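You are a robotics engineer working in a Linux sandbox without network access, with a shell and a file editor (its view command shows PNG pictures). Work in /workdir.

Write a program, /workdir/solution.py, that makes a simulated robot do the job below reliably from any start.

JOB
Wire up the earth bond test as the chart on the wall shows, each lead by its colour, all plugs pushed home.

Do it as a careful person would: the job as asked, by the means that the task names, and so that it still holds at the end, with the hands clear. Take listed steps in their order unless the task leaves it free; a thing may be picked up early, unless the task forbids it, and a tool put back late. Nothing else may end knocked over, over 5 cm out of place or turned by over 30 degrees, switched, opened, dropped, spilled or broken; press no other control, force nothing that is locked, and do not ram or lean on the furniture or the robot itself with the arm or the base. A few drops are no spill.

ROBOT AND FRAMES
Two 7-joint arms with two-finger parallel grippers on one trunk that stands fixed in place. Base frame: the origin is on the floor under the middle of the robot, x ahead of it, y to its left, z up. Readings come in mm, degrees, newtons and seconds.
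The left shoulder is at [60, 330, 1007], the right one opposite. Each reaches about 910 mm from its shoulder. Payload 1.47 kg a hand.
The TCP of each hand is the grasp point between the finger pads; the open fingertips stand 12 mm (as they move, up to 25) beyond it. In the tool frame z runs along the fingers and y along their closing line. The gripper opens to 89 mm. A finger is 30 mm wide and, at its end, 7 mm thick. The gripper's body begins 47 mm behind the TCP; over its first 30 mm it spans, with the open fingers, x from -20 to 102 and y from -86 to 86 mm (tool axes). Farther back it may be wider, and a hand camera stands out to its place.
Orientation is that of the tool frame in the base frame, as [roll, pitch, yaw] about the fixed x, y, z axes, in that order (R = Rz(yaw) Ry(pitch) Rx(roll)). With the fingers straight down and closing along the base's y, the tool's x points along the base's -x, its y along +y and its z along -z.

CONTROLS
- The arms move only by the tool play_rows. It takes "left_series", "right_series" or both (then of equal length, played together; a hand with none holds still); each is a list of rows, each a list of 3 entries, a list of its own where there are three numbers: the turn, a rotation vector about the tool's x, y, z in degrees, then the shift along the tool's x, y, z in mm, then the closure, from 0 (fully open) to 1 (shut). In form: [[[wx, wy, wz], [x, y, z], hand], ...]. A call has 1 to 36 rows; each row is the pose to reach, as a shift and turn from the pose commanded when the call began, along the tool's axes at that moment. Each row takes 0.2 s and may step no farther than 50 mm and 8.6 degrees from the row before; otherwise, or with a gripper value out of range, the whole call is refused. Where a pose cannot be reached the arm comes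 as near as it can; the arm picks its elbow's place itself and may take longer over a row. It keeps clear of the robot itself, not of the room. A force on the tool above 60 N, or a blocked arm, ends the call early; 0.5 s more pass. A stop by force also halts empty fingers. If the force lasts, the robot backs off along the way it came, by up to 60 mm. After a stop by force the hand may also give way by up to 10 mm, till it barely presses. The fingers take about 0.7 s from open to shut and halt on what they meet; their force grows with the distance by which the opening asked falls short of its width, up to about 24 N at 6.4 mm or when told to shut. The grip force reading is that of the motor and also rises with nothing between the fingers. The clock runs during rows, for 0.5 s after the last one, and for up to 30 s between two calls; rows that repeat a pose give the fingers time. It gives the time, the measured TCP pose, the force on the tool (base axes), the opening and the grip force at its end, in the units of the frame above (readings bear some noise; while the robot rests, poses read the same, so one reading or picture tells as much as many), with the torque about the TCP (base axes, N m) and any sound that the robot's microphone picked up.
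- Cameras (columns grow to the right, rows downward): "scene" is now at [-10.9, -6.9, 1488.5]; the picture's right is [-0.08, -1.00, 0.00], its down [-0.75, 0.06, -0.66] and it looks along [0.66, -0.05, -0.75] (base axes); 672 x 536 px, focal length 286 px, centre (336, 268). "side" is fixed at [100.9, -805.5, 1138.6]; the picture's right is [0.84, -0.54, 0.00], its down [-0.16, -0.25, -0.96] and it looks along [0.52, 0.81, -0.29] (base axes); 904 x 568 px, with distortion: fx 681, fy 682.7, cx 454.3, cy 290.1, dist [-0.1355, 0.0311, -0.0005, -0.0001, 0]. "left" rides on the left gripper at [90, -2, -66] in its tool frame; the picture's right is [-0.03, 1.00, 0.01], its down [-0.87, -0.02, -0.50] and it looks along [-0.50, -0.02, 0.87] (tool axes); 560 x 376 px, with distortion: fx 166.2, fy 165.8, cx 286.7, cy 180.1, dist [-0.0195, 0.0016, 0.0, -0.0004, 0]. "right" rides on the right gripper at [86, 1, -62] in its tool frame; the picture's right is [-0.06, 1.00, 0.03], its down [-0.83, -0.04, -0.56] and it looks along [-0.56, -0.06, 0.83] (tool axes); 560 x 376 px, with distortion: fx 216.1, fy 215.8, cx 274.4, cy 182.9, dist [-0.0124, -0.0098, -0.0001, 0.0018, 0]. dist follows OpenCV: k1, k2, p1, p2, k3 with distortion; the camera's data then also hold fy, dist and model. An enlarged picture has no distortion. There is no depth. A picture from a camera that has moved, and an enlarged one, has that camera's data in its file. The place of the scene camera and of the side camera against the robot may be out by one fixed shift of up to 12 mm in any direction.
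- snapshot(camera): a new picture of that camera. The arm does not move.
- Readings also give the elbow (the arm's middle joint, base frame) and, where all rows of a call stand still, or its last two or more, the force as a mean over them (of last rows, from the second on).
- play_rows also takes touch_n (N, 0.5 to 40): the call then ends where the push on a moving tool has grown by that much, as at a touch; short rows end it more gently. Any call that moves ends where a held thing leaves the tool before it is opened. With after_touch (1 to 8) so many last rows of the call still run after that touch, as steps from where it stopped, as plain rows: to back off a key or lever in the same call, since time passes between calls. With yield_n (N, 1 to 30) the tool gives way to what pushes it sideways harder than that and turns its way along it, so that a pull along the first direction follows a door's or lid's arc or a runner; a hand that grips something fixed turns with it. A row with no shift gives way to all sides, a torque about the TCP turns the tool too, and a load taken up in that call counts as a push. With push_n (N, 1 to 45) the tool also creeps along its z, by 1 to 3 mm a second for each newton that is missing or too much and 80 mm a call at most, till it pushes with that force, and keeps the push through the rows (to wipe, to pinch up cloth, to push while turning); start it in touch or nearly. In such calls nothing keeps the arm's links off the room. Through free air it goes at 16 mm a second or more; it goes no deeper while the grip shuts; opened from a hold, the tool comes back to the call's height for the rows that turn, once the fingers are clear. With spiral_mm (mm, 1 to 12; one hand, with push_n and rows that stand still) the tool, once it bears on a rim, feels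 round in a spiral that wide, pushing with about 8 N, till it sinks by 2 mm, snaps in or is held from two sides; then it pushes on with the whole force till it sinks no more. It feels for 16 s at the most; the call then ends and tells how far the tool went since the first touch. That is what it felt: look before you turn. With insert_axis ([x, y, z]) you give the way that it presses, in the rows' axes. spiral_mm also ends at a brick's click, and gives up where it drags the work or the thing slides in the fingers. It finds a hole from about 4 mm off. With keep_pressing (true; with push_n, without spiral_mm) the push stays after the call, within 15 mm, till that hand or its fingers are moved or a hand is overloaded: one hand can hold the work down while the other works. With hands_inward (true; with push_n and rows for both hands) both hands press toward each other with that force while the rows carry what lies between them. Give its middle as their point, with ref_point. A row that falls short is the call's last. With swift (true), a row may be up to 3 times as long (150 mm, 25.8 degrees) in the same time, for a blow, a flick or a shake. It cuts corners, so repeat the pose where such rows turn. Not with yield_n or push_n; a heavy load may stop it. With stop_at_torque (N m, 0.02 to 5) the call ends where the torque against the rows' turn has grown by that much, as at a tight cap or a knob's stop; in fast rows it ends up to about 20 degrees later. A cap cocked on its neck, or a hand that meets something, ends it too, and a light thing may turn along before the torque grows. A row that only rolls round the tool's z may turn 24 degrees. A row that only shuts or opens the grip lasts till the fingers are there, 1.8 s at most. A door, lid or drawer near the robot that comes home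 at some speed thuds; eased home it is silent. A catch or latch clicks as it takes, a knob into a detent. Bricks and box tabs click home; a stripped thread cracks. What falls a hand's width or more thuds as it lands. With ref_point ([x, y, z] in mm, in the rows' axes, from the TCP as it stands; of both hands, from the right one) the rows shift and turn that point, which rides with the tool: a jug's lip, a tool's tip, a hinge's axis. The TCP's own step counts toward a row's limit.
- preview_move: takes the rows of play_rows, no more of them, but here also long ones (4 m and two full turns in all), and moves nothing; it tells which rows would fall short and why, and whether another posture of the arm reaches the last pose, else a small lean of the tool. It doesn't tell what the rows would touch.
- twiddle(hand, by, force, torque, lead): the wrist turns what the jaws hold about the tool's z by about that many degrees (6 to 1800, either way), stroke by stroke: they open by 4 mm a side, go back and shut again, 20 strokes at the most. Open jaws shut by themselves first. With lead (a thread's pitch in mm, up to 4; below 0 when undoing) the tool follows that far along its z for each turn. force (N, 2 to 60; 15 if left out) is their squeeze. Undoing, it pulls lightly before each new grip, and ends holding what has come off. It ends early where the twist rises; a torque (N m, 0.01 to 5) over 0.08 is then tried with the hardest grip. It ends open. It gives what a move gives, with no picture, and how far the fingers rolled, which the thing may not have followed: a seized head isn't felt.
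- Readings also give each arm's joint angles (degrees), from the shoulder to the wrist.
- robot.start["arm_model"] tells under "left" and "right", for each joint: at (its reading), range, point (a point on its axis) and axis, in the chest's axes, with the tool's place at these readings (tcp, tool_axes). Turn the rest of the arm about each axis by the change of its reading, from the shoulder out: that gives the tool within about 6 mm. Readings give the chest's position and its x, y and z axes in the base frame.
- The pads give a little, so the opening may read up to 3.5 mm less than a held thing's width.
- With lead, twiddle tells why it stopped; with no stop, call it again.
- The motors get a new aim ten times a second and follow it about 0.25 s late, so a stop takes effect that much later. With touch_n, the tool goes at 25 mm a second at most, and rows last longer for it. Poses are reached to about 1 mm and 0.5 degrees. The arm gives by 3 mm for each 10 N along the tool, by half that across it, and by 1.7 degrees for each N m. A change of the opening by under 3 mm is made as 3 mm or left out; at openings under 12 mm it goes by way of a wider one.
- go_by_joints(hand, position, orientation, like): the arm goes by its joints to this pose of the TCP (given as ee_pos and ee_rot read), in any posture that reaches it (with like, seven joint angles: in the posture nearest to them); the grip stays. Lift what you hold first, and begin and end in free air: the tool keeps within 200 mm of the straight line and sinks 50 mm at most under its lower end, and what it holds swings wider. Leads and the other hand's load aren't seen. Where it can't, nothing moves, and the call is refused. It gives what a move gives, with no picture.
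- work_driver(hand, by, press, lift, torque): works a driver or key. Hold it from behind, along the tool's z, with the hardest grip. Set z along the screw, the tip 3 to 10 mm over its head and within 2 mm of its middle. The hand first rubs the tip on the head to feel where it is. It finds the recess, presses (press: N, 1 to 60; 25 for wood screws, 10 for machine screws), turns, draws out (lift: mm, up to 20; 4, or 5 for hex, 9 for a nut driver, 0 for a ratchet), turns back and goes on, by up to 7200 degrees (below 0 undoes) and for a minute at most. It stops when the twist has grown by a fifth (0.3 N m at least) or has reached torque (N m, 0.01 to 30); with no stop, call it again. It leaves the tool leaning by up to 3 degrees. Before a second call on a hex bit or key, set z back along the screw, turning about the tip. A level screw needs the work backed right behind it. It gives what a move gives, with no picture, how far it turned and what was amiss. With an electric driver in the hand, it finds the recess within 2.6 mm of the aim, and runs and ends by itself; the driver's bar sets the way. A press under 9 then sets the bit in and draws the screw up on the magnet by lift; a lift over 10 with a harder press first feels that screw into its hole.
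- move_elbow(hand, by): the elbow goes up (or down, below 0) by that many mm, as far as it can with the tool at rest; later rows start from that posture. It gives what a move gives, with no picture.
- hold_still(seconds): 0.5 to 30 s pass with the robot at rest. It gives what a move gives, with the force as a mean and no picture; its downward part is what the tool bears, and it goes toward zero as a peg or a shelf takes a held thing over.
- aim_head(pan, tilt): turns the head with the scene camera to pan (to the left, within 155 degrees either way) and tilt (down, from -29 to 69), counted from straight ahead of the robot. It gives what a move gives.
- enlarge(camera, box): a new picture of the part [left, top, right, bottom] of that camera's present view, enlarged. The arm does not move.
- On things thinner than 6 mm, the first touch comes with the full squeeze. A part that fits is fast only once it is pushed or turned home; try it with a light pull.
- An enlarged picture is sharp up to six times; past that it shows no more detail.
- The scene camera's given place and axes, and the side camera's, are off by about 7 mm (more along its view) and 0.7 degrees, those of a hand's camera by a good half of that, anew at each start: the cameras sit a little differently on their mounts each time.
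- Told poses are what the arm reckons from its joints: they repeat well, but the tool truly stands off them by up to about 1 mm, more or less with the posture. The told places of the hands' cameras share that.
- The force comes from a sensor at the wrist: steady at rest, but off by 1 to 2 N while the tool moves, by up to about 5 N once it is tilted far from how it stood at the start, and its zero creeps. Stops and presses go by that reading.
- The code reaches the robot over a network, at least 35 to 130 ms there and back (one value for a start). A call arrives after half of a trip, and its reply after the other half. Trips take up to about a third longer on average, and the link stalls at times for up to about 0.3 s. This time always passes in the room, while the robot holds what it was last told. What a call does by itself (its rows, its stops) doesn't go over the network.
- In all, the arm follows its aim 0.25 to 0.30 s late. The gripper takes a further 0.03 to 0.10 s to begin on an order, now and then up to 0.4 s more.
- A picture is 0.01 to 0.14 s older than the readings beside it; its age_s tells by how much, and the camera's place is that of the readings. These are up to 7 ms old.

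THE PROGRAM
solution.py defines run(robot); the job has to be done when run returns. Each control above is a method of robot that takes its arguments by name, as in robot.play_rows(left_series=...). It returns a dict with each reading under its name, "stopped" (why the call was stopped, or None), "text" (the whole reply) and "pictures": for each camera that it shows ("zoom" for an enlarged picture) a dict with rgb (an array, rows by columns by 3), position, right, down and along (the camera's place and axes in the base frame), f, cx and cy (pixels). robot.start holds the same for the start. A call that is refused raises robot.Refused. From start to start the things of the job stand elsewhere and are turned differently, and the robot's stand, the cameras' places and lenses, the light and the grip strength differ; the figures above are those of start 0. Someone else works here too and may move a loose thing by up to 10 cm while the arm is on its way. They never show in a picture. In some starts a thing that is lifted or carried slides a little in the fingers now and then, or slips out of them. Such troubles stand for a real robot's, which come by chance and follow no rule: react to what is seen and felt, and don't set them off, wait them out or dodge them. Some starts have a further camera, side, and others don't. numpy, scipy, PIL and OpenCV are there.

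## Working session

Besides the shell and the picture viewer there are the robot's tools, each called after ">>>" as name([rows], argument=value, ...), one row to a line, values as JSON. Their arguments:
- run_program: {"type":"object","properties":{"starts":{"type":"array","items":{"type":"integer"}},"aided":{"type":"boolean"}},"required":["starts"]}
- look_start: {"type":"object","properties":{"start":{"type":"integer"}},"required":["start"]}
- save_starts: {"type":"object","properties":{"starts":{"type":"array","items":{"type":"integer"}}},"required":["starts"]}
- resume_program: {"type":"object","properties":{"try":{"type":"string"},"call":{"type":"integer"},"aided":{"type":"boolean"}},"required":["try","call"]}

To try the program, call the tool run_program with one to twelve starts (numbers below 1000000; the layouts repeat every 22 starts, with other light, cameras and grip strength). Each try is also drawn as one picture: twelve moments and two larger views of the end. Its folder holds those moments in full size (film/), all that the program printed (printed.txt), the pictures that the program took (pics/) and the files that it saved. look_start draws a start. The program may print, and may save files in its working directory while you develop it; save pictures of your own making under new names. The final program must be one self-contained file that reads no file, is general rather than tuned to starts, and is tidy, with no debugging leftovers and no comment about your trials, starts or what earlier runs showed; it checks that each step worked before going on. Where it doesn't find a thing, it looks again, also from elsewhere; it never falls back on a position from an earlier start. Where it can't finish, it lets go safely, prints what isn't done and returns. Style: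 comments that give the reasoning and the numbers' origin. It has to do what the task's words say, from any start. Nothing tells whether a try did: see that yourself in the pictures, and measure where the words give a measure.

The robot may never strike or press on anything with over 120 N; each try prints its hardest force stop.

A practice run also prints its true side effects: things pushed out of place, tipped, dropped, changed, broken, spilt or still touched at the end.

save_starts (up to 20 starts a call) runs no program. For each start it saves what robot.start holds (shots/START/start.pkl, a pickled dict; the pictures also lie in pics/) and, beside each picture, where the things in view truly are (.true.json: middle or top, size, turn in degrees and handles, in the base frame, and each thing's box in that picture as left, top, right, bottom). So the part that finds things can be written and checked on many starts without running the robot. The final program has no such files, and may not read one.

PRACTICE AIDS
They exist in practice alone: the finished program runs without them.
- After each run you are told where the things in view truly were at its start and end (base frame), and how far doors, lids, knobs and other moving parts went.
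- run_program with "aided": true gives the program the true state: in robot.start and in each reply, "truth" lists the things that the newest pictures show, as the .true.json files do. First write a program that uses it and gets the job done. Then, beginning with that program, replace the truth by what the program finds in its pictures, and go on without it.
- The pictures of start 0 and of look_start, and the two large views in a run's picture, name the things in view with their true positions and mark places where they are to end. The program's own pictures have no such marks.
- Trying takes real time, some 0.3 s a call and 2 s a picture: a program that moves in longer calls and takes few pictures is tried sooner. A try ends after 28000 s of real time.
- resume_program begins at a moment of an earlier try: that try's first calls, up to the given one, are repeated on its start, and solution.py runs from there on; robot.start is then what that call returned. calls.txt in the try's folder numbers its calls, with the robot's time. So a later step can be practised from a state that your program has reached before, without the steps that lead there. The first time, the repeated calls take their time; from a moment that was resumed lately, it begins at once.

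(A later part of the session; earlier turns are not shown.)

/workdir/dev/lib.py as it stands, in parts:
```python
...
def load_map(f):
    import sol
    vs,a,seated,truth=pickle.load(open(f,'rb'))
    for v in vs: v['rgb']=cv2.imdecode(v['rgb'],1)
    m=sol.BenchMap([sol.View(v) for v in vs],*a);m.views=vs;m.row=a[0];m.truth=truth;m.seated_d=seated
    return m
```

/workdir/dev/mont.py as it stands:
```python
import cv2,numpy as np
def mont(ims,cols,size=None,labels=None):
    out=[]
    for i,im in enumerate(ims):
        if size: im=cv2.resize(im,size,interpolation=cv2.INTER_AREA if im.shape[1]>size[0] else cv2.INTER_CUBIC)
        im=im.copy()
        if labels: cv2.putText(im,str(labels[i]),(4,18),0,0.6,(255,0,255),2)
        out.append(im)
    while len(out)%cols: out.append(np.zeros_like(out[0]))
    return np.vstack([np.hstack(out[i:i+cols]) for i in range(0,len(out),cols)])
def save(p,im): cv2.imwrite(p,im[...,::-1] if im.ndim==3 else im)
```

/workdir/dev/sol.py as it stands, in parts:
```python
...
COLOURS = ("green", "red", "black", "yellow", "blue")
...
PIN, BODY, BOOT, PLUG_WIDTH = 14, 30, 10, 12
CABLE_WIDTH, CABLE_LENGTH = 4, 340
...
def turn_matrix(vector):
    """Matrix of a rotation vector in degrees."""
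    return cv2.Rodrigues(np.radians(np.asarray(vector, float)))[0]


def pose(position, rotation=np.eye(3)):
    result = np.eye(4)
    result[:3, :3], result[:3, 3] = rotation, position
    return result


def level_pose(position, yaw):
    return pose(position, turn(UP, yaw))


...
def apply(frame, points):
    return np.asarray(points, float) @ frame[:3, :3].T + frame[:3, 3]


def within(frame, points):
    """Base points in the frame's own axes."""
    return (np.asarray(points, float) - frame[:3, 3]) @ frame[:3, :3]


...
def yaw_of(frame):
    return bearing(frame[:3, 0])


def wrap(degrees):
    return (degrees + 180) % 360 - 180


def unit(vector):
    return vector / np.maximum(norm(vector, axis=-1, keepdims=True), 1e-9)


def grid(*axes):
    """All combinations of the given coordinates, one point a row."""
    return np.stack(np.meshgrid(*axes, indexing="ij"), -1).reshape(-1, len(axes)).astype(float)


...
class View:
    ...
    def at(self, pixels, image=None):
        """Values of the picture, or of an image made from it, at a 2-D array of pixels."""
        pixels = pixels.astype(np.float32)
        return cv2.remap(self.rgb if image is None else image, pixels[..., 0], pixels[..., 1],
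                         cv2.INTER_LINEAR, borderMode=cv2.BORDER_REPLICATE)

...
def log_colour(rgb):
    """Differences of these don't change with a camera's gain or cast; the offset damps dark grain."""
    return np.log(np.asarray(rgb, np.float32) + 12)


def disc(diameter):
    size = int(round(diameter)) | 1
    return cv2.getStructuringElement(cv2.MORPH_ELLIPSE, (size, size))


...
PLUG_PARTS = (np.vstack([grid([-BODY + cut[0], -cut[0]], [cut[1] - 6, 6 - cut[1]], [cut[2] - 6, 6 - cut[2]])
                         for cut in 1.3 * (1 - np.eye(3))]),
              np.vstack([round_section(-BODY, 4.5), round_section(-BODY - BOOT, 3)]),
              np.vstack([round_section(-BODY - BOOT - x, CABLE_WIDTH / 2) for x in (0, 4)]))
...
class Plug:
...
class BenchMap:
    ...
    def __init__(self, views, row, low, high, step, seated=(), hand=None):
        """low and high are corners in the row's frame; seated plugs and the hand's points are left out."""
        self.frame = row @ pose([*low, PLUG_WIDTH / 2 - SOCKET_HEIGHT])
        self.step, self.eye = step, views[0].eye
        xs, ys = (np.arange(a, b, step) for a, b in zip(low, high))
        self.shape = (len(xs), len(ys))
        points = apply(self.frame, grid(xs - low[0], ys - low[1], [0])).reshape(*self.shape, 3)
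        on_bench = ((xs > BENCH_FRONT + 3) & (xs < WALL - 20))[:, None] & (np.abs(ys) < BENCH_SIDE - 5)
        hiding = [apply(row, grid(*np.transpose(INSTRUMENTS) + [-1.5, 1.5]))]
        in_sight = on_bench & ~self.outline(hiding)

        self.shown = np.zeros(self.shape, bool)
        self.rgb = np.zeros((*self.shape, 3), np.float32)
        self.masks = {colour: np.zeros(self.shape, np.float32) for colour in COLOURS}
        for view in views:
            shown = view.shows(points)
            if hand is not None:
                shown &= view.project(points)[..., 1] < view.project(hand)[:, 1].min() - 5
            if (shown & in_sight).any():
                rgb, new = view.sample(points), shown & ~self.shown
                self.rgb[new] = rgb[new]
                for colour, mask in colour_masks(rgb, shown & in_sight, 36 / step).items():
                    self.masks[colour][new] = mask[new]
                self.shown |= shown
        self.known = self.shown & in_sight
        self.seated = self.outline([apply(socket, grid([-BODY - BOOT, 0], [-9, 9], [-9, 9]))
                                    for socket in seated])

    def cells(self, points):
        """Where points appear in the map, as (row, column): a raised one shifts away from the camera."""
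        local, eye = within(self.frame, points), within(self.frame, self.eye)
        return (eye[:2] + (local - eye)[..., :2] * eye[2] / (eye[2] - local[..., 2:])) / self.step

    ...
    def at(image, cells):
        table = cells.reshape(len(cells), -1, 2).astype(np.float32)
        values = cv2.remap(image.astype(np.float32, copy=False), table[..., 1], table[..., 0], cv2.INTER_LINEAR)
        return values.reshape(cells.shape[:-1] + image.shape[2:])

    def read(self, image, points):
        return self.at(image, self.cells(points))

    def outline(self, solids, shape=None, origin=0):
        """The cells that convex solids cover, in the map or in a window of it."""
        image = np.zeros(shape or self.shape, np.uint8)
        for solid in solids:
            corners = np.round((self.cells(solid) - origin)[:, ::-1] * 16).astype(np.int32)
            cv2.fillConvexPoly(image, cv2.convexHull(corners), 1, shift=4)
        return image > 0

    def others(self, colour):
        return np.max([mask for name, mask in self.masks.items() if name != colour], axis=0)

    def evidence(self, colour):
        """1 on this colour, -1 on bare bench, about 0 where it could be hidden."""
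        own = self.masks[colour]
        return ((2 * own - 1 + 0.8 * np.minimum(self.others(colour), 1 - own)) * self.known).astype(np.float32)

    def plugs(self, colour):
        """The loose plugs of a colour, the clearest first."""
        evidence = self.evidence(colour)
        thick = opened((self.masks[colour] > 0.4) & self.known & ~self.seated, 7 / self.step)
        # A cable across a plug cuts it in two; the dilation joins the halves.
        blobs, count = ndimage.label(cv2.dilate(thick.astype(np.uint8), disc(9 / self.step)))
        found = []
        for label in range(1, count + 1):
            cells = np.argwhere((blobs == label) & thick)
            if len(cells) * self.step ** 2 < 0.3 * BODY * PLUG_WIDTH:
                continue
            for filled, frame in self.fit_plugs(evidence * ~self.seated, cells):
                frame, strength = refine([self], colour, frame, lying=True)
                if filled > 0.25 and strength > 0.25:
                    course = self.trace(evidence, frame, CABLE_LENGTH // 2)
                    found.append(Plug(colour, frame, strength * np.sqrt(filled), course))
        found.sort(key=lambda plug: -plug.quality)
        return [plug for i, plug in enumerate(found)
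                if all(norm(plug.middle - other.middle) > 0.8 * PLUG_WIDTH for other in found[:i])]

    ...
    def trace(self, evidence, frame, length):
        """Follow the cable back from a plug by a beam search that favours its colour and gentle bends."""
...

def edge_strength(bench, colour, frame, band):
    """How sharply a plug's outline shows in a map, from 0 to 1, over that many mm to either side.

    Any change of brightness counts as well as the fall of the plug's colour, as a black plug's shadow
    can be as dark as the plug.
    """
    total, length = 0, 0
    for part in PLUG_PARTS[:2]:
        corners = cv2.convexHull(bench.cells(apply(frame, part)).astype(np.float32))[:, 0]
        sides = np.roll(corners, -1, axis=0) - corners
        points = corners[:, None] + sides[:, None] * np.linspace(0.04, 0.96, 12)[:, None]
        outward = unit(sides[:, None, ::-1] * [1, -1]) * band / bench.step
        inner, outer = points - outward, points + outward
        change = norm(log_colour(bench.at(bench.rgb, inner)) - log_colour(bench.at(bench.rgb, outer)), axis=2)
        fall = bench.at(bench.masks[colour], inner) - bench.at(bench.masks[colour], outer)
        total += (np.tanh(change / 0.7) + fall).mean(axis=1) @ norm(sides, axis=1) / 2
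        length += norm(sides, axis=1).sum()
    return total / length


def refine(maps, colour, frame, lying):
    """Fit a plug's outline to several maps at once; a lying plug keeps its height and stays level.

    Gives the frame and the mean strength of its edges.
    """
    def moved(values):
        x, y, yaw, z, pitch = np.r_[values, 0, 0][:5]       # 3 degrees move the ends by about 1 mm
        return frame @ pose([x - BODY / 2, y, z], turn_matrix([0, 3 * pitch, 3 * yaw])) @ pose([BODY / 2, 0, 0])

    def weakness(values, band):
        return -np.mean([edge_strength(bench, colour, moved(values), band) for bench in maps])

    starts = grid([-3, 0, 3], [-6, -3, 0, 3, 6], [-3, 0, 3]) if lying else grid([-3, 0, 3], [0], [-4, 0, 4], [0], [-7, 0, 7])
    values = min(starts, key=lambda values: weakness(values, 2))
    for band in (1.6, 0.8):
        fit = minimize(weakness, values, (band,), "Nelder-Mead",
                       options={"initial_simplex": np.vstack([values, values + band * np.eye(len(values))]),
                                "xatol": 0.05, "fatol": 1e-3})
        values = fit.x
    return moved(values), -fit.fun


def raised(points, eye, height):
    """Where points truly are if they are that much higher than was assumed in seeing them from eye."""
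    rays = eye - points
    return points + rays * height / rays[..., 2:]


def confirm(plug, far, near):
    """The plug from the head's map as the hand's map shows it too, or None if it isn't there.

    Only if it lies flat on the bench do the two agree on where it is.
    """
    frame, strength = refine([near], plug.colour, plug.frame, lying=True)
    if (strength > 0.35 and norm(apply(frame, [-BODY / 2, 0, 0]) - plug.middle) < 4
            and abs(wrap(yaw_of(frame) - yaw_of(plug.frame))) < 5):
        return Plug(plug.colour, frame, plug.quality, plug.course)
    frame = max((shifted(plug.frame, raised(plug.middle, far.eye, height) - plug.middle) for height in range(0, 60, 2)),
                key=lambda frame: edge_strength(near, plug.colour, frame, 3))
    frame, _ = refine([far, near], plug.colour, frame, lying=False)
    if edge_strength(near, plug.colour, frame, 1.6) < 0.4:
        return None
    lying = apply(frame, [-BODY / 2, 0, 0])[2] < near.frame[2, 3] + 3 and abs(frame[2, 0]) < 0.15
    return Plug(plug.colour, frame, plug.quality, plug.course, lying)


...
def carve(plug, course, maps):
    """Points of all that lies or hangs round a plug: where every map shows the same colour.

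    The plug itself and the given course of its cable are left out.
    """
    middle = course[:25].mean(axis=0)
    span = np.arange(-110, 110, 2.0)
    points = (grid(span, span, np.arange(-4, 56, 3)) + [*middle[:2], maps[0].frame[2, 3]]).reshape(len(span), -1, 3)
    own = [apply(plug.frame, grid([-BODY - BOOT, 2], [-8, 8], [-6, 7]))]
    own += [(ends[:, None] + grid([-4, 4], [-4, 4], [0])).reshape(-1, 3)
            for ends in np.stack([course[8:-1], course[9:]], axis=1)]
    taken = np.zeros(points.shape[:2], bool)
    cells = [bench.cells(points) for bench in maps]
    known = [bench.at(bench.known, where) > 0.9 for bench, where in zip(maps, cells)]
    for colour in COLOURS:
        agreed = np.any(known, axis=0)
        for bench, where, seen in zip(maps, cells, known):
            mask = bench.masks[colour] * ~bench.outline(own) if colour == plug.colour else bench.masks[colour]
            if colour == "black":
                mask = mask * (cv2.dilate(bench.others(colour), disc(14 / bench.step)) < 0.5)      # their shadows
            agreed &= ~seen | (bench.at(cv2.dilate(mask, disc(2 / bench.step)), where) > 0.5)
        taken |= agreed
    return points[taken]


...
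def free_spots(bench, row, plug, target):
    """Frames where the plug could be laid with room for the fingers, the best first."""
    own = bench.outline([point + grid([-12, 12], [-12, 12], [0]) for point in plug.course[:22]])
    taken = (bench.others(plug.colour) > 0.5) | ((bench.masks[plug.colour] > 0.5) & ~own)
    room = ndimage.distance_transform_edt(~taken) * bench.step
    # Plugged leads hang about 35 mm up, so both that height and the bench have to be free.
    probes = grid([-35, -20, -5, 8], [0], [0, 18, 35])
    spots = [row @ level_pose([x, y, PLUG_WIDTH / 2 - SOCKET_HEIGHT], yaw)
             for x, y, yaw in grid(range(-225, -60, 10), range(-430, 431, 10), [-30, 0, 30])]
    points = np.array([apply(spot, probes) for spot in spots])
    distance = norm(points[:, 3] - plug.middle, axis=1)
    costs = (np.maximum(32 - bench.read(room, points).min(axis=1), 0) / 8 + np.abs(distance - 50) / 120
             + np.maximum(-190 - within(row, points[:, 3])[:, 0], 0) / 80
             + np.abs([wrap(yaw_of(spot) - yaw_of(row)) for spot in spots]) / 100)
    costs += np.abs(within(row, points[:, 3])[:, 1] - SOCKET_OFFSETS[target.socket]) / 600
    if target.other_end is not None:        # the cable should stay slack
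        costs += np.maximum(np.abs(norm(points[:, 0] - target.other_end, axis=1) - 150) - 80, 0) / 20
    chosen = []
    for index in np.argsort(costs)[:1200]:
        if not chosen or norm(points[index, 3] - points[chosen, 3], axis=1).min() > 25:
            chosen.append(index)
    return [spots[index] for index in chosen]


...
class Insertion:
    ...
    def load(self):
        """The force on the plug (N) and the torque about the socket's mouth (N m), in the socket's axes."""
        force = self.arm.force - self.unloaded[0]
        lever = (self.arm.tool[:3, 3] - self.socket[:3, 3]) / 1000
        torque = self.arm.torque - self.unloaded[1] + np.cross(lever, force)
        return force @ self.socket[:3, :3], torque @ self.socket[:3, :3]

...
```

View /workdir/view/a.png

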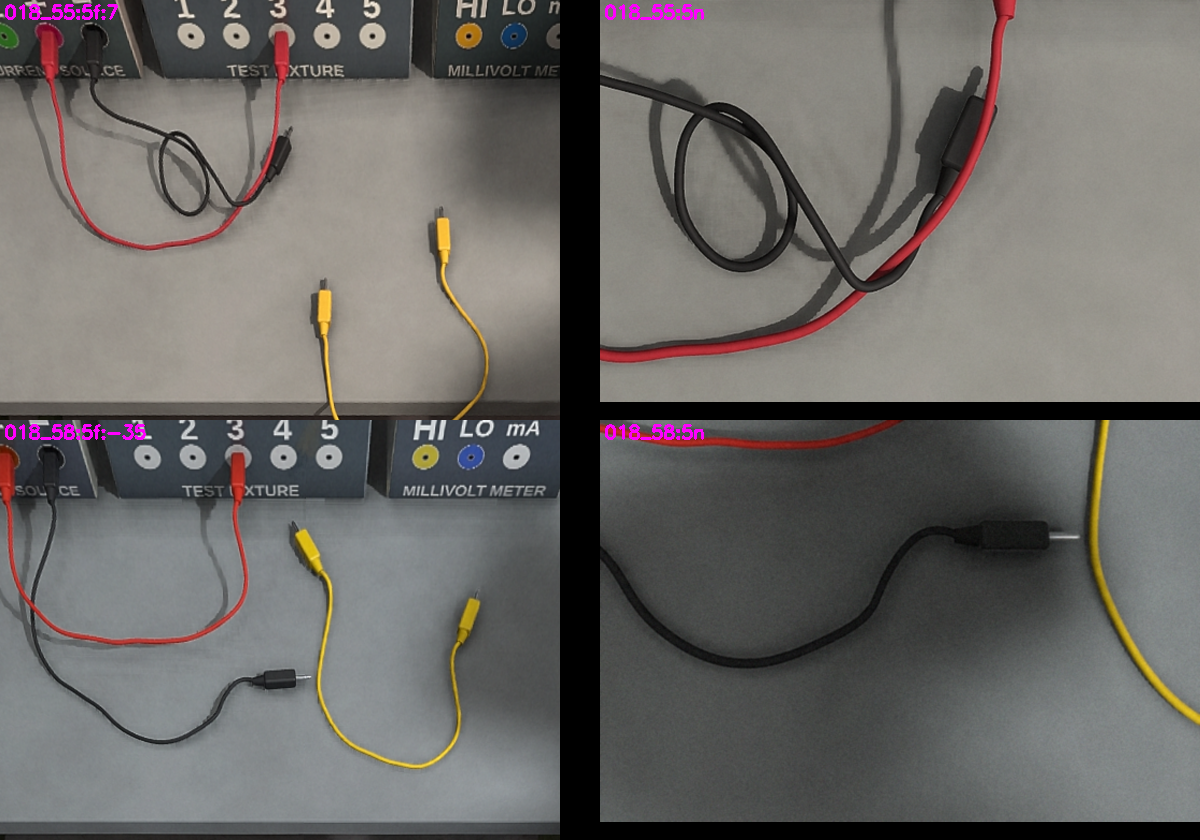

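```bash
cd /workdir/dev && grep -n "def log_colour" -A4 ../src/*.py; cat ../src/25_hand.py ../src/30_view.py; cat > t_conf.py <<'EOF'
# strength statistics of confirm on all black-plug close-ups
from lib import *
from sol import *
import re,glob
rows=[]
for d in sorted(glob.glob('/workdir/runs/01[78]_start*')):
    for l in open(d+'/log.txt'):
        m=re.search(r'#(\d+) (black) \[\s*(\S+)\s+(\S+)',l)
        if not m or 'HIDDEN' in l: continue
        n=int(m[1])
        try: far=load_map(f'{d}/m{n:02d}f.pkl');near=load_map(f'{d}/m{n:02d}n.pkl')
        except FileNotFoundError: continue
        if near.step!=0.5: continue
        P=far.plugs(m[2])
        p=min(P,key=lambda p:norm(within(far.row,p.middle)[:2]-[float(m[3]),float(m[4])]))
        fr,s=refine([near],p.colour,p.frame,True)
        off=[refine([near],p.colour,p.frame@pose([dx,dy,0]),True)[1] for dx,dy in((0,25),(0,-25))]
        print(d.split('/')[-1],n,f"{s:.2f} d {norm(apply(fr,[-15,0,0])-p.middle):.1f} yaw {wrap(yaw_of(fr)-yaw_of(p.frame)):.0f} off {off[0]:.2f} {off[1]:.2f}",flush=True)
EOF
python3 t_conf.py | sort -k3 -n | head -24
```

```text
../src/30_view.py:44:def log_colour(rgb):
../src/30_view.py-45-    """Differences of these don't change with a camera's gain or cast; the offset damps dark grain."""
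../src/30_view.py-46-    return np.log(np.asarray(rgb, np.float32) + 12)
../src/30_view.py-47-
../src/30_view.py-48-
FULL_GAP = 89
FINGER_TIP, FINGER_HALF, FINGER_END = 25.2, 15, 7       # tip beyond the TCP at a small gap, by touch


def hand_pose(position, yaw=0.0, lean=0.0, roll=0.0):
    """Fingers down, the camera behind them as seen along the yaw. A lean takes the wrist back."""
    return pose(position, turn(UP, yaw) @ turn([1, 0, 0], roll) @ turn([0, 1, 0], -lean) @ np.diag([-1.0, 1, -1]))


def grip(lean):
    """The tool in a frame on a lying plug's axis, with the fingertips' lower corners on the bench."""
    sine, cosine = np.sin(np.radians(lean)), np.cos(np.radians(lean))
    height = FINGER_TIP * cosine + FINGER_HALF * abs(sine) - PLUG_WIDTH / 2
    return hand_pose([-FINGER_TIP * sine, 0, height], lean=lean)


@functools.cache
def hand_points(gap):
    """Points all over the hand in the tool's frame, from the maker's figures and side-on pictures."""
    levels = (-200, -77, -47, -46, -36, -20, 0, FINGER_TIP)
    front = (-50, -35, -20, -20, -20, -17, -15, -15)
    half_width = gap / 2 + np.array([45, 54, 48, 44, 34, 19, 11, FINGER_END])
    points = [grid(np.linspace(20, 115, 6), np.linspace(-30, 30, 4), [-50, -75, -100])]     # the camera
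    for z in np.r_[-200:-47:17, -47:FINGER_TIP:12]:
        x, y = np.interp(z, levels, front), np.interp(z, levels, half_width)
        points.append(grid(np.linspace(x, -x, 3), np.linspace(-y, y, 7), [z]))
    return np.vstack(points)


def clearance(points, boxes):
    """Least distance from points to boxes, 0 if one is inside."""
    points = points.reshape(-1, 1, 3)
    return norm(np.maximum(np.maximum(boxes[:, 0] - points, points - boxes[:, 1]), 0), axis=2).min()


# ---------------------------------------------------------------- pictures

class View:
    """An undistorted picture with its camera.

    The correction is the camera's mounting error: a shift (mm) and a turn (degrees) in its own axes.
    """

    def __init__(self, picture, correction=np.zeros(6)):
        self.rgb = np.asarray(picture["rgb"], np.float32)
        self.focal = picture["f"]
        self.centre = np.array([picture["cx"], picture["cy"]]) - 0.5     # as an array index
        self.size = np.array(self.rgb.shape[1::-1])
        self.told = pose(picture["position"],
                         np.column_stack([picture["right"], picture["down"], picture["along"]]))
        self.correct(correction)

    def correct(self, correction):
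        self.frame = self.told @ pose(correction[:3], turn_matrix(correction[3:]))
        self.eye = self.frame[:3, 3]

    def project(self, points):
        local = within(self.frame, points)
        return local[..., :2] / np.maximum(local[..., 2:], 1) * self.focal + self.centre

    def shows(self, points, margin=0):
        pixels = self.project(points)
        return np.all((pixels >= margin) & (pixels <= self.size - 1 - margin), axis=-1)

    def pixel_size(self, point):
        """Millimetres a pixel at that point."""
        return within(self.frame, point)[2] / self.focal

    def at(self, pixels, image=None):
        """Values of the picture, or of an image made from it, at a 2-D array of pixels."""
        pixels = pixels.astype(np.float32)
        return cv2.remap(self.rgb if image is None else image, pixels[..., 0], pixels[..., 1],
                         cv2.INTER_LINEAR, borderMode=cv2.BORDER_REPLICATE)

    def sample(self, points, image=None):
        return self.at(self.project(points), image)


def log_colour(rgb):
    """Differences of these don't change with a camera's gain or cast; the offset damps dark grain."""
    return np.log(np.asarray(rgb, np.float32) + 12)


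def disc(diameter):
    size = int(round(diameter)) | 1
    return cv2.getStructuringElement(cv2.MORPH_ELLIPSE, (size, size))


def opened(mask, diameter):
    """The parts of a mask that are at least that many pixels thick."""
    return cv2.morphologyEx(mask.astype(np.uint8), cv2.MORPH_OPEN, disc(diameter)) > 0


018_start58 5 0.28 d 3.3 yaw -12 off 0.05 0.05
018_start58 6 0.28 d 1.5 yaw -9 off 0.05 0.05
018_start58 16 0.33 d 0.2 yaw 0 off 0.23 0.06
018_start58 15 0.34 d 0.2 yaw 1 off 0.25 0.05
018_start44 5 0.35 d 2.7 yaw 7 off 0.13 0.11
018_start58 22 0.36 d 0.2 yaw 0 off 0.05 0.05
018_start44 4 0.37 d 2.2 yaw -10 off 0.06 0.04
018_start46 3 0.38 d 2.7 yaw -1 off 0.11 0.25
018_start55 17 0.38 d 9.1 yaw 11 off 0.21 0.02
018_start58 4 0.38 d 1.5 yaw 2 off 0.17 0.05
018_start55 16 0.40 d 9.2 yaw 12 off 0.22 0.02
018_start55 5 0.40 d 6.0 yaw 6 off 0.15 0.15
018_start55 6 0.40 d 5.9 yaw 7 off 0.15 0.17
018_start46 4 0.47 d 2.9 yaw -0 off 0.37 0.17
018_start51 5 0.47 d 0.9 yaw -1 off 0.04 0.19
018_start46 17 0.48 d 0.4 yaw -1 off 0.03 0.04
018_start58 3 0.49 d 1.3 yaw 0 off 0.08 0.04
018_start52 1 0.50 d 0.5 yaw -1 off 0.11 0.03
018_start60 6 0.51 d 0.6 yaw 0 off 0.04 0.04
018_start60 4 0.52 d 0.8 yaw -1 off 0.16 0.14
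017_start18 1 0.53 d 1.8 yaw 5 off 0.03 0.02
018_start49 5 0.53 d 0.6 yaw -0 off 0.31 0.17
017_start18 2 0.54 d 0.7 yaw -0 off 0.03 0.02
018_start46 16 0.54 d 1.0 yaw 5 off 0.16 0.16
```

```bash
cd /workdir/dev && cat > t_c2.py <<'EOF'
from lib import *
from sol import *
ims=[]
for r,n in (('018_start58',5),('018_start44',4),('018_start55',5)):
    d='/workdir/runs/'+r
    far=load_map(f'{d}/m{n:02d}f.pkl');near=load_map(f'{d}/m{n:02d}n.pkl')
    p=far.plugs('black')[0]
    T=[t for t in far.truth if t['name'].startswith('black plug')];t=min(T,key=lambda t:norm(np.array(t['centre'])-p.middle))
    fr,s=refine([near],'black',p.frame,True)
    tf=level_pose([*t['centre'][:2],near.frame[2,3]],t['yaw']+90)@pose([13,0,0])
    print(r,yaw_of(p.frame),yaw_of(fr),yaw_of(tf),t.get('tilt'),t['centre'][2]-near.frame[2,3],s,edge_strength(near,'black',tf,0.8),edge_strength(near,'black',tf,1.6))
    c=near.cells(p.middle).astype(int);sl=np.s_[max(c[0]-70,0):c[0]+70,max(c[1]-90,0):c[1]+90]
    a=np.clip(near.rgb*2,0,255).astype(np.uint8).copy();b=np.dstack([near.masks['black']*255]*3).astype(np.uint8).copy()
    for f,col in ((p.frame,(255,0,0)),(fr,(0,255,0))):
        o=near.outline([apply(f,q) for q in PLUG_PARTS[:2]]).astype(np.uint8);e=o-cv2.erode(o,disc(3));b[e>0]=col
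    ims+=[cv2.resize(x[sl][::-1,::-1],(360,280),interpolation=cv2.INTER_CUBIC) for x in (a,b)]
save('/workdir/view/a.png',mont(ims[::2]+ims[1::2],3,None,None))
EOF
python3 t_c2.py
```

```text
018_start58 -80.79942483764482 -93.16309295121653 -80.0 90 0.5009954132817711 0.27899327874183655 0.3211426 0.41054752
018_start44 -56.686839583517575 -66.31498281190811 -56.0 90 0.03927034185630873 0.3664805293083191 0.663157 0.50263065
018_start55 -28.540473406237865 -22.21620491375396 152.0 90 0.7886427168277805 0.39943376183509827 0.16994084 0.17265457
```

View /workdir/view/a.png

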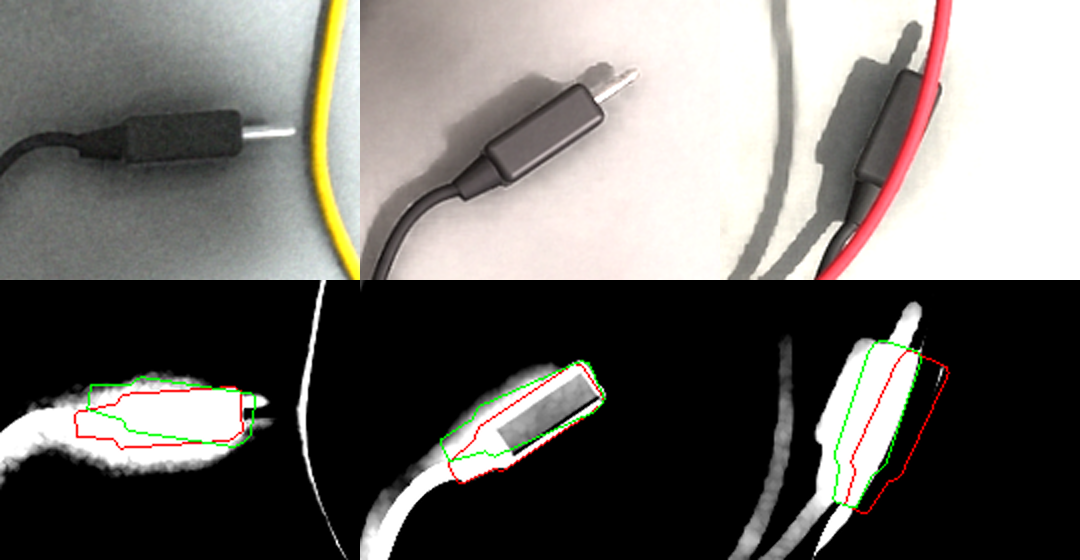

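```bash
cd /workdir && cp -r src src_v2 && cp dev/sol.py dev/sol_v2.py && python3 - <<'EOF'
import re
p='src/55_stereo.py';s=open(p).read()
old=s[s.index('def edge_strength'):s.index('def raised')]
new='''def edge_strength(bench, colour, frame, band):
    """How sharply a plug's outline shows in a map, from 0 to 1, over that many mm to either side.

    Any change of brightness counts as well as the fall of the plug's colour, as a black plug's shadow
    can be as dark as the plug. Where another lead covers the outline, it counts as a weak edge.
    """
    total, length = 0, 0
    for part in PLUG_PARTS[:2]:
        corners = cv2.convexHull(bench.cells(apply(frame, part)).astype(np.float32))[:, 0]
        sides = np.roll(corners, -1, axis=0) - corners
        points = corners[:, None] + sides[:, None] * np.linspace(0.04, 0.96, 12)[:, None]
        outward = unit(sides[:, None, ::-1] * [1, -1]) * band / bench.step
        inner, outer = points - outward, points + outward
        change = norm(log_colour(bench.at(bench.rgb, inner)) - log_colour(bench.at(bench.rgb, outer)), axis=2)
        fall = bench.at(bench.masks[colour], inner) - bench.at(bench.masks[colour], outer)
        covered = np.maximum(bench.at(bench.others[colour], inner), bench.at(bench.others[colour], outer))
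        covered *= 1 - np.maximum(bench.at(bench.masks["black"], inner), bench.at(bench.masks["black"], outer))
        sharpness = (1 - covered) * (np.tanh(change / 0.7) + fall) / 2 + 0.3 * covered
        total += sharpness.mean(axis=1) @ norm(sides, axis=1)
        length += norm(sides, axis=1).sum()
    return total / length


def refine(maps, colour, frame, lying):
    """Fit a plug's outline to several maps at once; a lying plug keeps its height and stays level.

    Gives the frame and the mean strength of its edges.
    """
    def moved(values):
        x, y, yaw, z, pitch = np.r_[values, 0, 0][:5]       # 3 degrees move the ends by about 1 mm
        return frame @ pose([x - BODY / 2, y, z], turn_matrix([0, 3 * pitch, 3 * yaw])) @ pose([BODY / 2, 0, 0])

    def weakness(values, band):
        return -np.mean([edge_strength(bench, colour, moved(values), band) for bench in maps])

    def polished(values, *bands):
        for band in bands:
            simplex = np.vstack([values, values + band * np.eye(len(values))])
            values = minimize(weakness, values, (band,), "Nelder-Mead",
                              options={"initial_simplex": simplex, "xatol": 0.05, "fatol": 1e-3}).x
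        return values

    steps = (-3, 0, 3)
    starts = grid(steps, range(-6, 7, 3), steps) if lying else grid(steps, [0], [-4, 0, 4], [0], [-7, 0, 7])
    # The coarse search can end on a shadow's edge, so the given frame gets its own chance.
    coarse = min(starts, key=lambda values: weakness(values, 2))
    best = min(polished(coarse, 1.6, 0.8), polished(0 * coarse, 0.8), key=lambda values: weakness(values, 0.8))
    return moved(best), -weakness(best, 0.8)


'''
s=s.replace(old,new).replace('bench.others(colour)','bench.others[colour]')
s=s.replace("if (strength > 0.35 and","if (strength > 0.3 and")
open(p,'w').write(s)
p='src/50_map.py';s=open(p).read()
s=s.replace('''    def others(self, colour):
        return np.max([mask for name, mask in self.masks.items() if name != colour], axis=0)

''','').replace('self.others(colour)','self.others[colour]')
s=s.replace('''        self.known = self.shown & in_sight
''','''        self.others = {colour: np.max([self.masks[other] for other in COLOURS if other != colour], axis=0)
                       for colour in COLOURS}
        self.known = self.shown & in_sight
''')
s=s.replace('''                if filled > 0.25 and strength > 0.25:
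                    course = self.trace(evidence, frame, CABLE_LENGTH // 2)
                    found.append(Plug(colour, frame, strength * np.sqrt(filled), course))
''','''                quality = strength * np.sqrt(max(filled, 0))
                if filled > 0.25 and quality > 0.22:        # a plug in plain view has about 0.5
                    found.append(Plug(colour, frame, quality, self.trace(evidence, frame, CABLE_LENGTH // 2)))
''')
open(p,'w').write(s)
p='src/70_plan.py';s=open(p).read()
s=s.replace('bench.others(plug.colour)','bench.others[plug.colour]');open(p,'w').write(s)
EOF
grep -n "others(" src/*.py; dev/build.sh dev/tail_dbg.py; cd dev; cat > t_conf.py <<'EOF'
# confirm against the truth on stored close-ups: t_conf.py module
from lib import *
import importlib,re,glob
S=importlib.import_module(sys.argv[1]);globals().update({k:v for k,v in vars(S).items() if not k.startswith('__')});sys.modules['sol']=S
cv2.setNumThreads(1)
out={}
for d in sorted(glob.glob('/workdir/runs/0??_start*')):
    if d.split('/')[-1][:3] not in sys.argv[2].split(','): continue
    for l in open(d+'/log.txt'):
        m=re.search(r'#(\d+) (\w+) \[\s*(\S+)\s+(\S+)',l)
        if not m or 'HIDDEN' in l: continue
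        n=int(m[1])
        if m[2]!='black' and n%3: continue
        try: far=load_map(f'{d}/m{n:02d}f.pkl');near=load_map(f'{d}/m{n:02d}n.pkl')
        except FileNotFoundError: continue
        if near.step!=0.5: continue
        key=(d.split('/')[-1].replace('start',''),n,m[2])
        P=[p for p in far.plugs(m[2]) if norm(within(far.row,p.middle)[:2]-[float(m[3]),float(m[4])])<15]
        if not P: out[key]='lost';continue
        p=P[0];q=confirm(p,far,near)
        if q is None: out[key]='none';continue
        t=min([t for t in far.truth if t['name'].startswith(m[2]+' plug')],key=lambda t:norm(np.array(t['centre'])-q.middle))
        e=within(q.frame,np.array(t['centre']))+[13,0,0]
        out[key]=(bool(q.lying),t['centre'][2]-near.frame[2,3],e[0],e[1],(t['yaw']+90-yaw_of(q.frame)+90)%180-90,t.get('tilt'),p.quality)
pickle.dump(out,open(f'conf_{sys.argv[1]}.pkl','wb'))
EOF
(timeout 560 python3 t_conf.py sol 012,017,018 & timeout 560 python3 t_conf.py sol_v2 012,017,018; wait); ls conf_*
```

```text
conf_sol.pkl
conf_sol_v2.pkl
```

```bash
cd /workdir/dev; cat > t_cmp.py <<'EOF'
import pickle,numpy as np
A=pickle.load(open('conf_sol_v2.pkl','rb'));B=pickle.load(open('conf_sol.pkl','rb'))
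def bad(v): return isinstance(v,str) or abs(v[3])>2 or abs(v[4])>4 or abs(v[2])>2.5 or v[0]!=(v[1]<2.5 and abs(v[5]-90)<8)
def f(v): return v if isinstance(v,str) else f"{int(v[0])} h{v[1]:.0f} t{v[5]} e {v[2]:.1f} {v[3]:.1f} {v[4]:.0f} q{v[6]:.2f}"
print(len(A),sum(map(bad,A.values())),sum(map(bad,B.values())))
for k in A:
    if bad(A[k]) or bad(B[k]): print(*k,'|',f(A[k]),'|',f(B[k]),'BAD'*int(bad(B[k])))
for X in A,B: print(np.std([v[2:5] for v in X.values() if not bad(v)],axis=0))
EOF
python3 t_cmp.py
```

```text
186 32 22
012_10 6 black | 0 h-0 t90 e 8.3 -0.7 -5 q0.33 | 0 h-0 t90 e 8.2 -0.9 -6 q0.32 BAD
012_10 10 black | 1 h-0 t90 e -0.2 -0.6 -1 q0.46 | 1 h-0 t90 e 2.5 -0.9 2 q0.44 BAD
012_11 5 black | 0 h3 t77 e -0.8 0.7 88 q0.41 | 0 h3 t77 e -1.0 0.7 88 q0.41 BAD
012_11 6 black | 1 h2 t82 e -0.4 -0.0 -87 q0.57 | 1 h2 t82 e -0.4 -0.0 -87 q0.57 BAD
012_12 16 black | 1 h3 t90 e 0.5 -0.5 -0 q0.35 | 1 h3 t90 e 0.4 -0.4 -1 q0.39 BAD
012_13 12 red | 1 h2 t81 e -0.6 0.2 -1 q0.53 | 1 h2 t81 e -0.6 0.3 -1 q0.53 BAD
012_15 4 black | 1 h2 t81 e -0.4 0.3 -1 q0.49 | 1 h2 t81 e -0.4 0.4 -1 q0.49 BAD
012_16 18 yellow | 1 h3 t73 e -1.9 -0.9 3 q0.40 | 0 h3 t73 e -0.7 0.2 1 q0.40 
012_17 9 red | 1 h3 t90 e -0.6 1.2 -3 q0.51 | 1 h3 t90 e -0.7 2.4 -0 q0.45 BAD
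012_17 21 red | 1 h3 t90 e -0.2 0.5 -1 q0.47 | 1 h3 t90 e -0.1 1.5 1 q0.46 BAD
012_17 24 red | 1 h3 t90 e 0.8 0.5 -0 q0.51 | 1 h3 t90 e 0.7 0.7 1 q0.50 BAD
012_18 1 black | 1 h1 t90 e -0.3 -1.7 -5 q0.53 | 1 h1 t90 e -0.7 -0.1 0 q0.53 
012_18 2 black | 1 h1 t90 e -1.0 -3.1 -5 q0.53 | 1 h1 t90 e -0.3 -1.5 1 q0.53 
012_20 7 black | 1 h1 t86 e -0.7 1.0 89 q0.59 | 1 h1 t86 e -0.7 1.0 89 q0.59 BAD
012_21 9 blue | 1 h-0 t90 e -0.4 2.8 1 q0.50 | 1 h-0 t90 e -0.3 2.9 1 q0.49 BAD
017_17 9 red | 1 h3 t90 e -1.2 0.0 -2 q0.44 | 1 h3 t90 e -1.2 0.3 -2 q0.44 BAD
017_18 1 black | 0 h1 t90 e -0.8 0.2 3 q0.53 | 1 h1 t90 e -0.7 -0.2 0 q0.53 
017_18 3 black | 1 h1 t90 e 1.3 -0.4 10 q0.38 | 1 h1 t90 e -0.3 -0.6 1 q0.54 
017_21 9 blue | 1 h-1 t90 e -0.6 2.6 1 q0.51 | 1 h-1 t90 e -0.7 2.7 1 q0.49 BAD
018_45 6 yellow | 1 h0 t90 e 0.5 2.2 0 q0.52 | 1 h0 t90 e 0.5 2.3 0 q0.50 BAD
018_45 12 blue | 1 h0 t90 e -1.3 3.4 0 q0.50 | 1 h0 t90 e -1.3 3.5 -0 q0.50 BAD
018_46 4 black | 1 h-0 t90 e -1.4 2.6 1 q0.44 | 1 h-0 t90 e -1.4 2.6 1 q0.44 BAD
018_46 17 black | 1 h-0 t90 e -0.6 0.4 -54 q0.67 | 1 h-0 t90 e -0.6 0.4 -54 q0.67 BAD
018_47 3 black | 1 h2 t81 e -0.4 -0.4 1 q0.52 | 1 h2 t81 e -0.4 -0.4 1 q0.52 BAD
018_55 5 black | none | none BAD
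018_55 6 black | none | none BAD
018_55 16 black | none | 1 h1 t90 e -1.1 -1.7 -0 q0.46 
018_55 17 black | 1 h1 t90 e -1.9 -2.3 4 q0.48 | 1 h1 t90 e -1.1 -1.8 -0 q0.46 
018_58 5 black | none | 1 h1 t90 e -0.3 0.3 0 q0.64 
018_58 6 black | none | 1 h1 t90 e 0.1 0.1 0 q0.64 
018_58 15 black | none | 1 h1 t90 e 0.5 0.6 0 q0.66 
018_58 16 black | none | 1 h1 t90 e 0.7 0.7 1 q0.66 
018_60 15 yellow | 1 h3 t81 e -0.5 -0.2 2 q0.45 | 1 h3 t81 e -0.5 -0.1 2 q0.45 BAD
[0.6882867  0.65654597 0.64899733]
[0.65792309 0.68452135 0.61221683]
```

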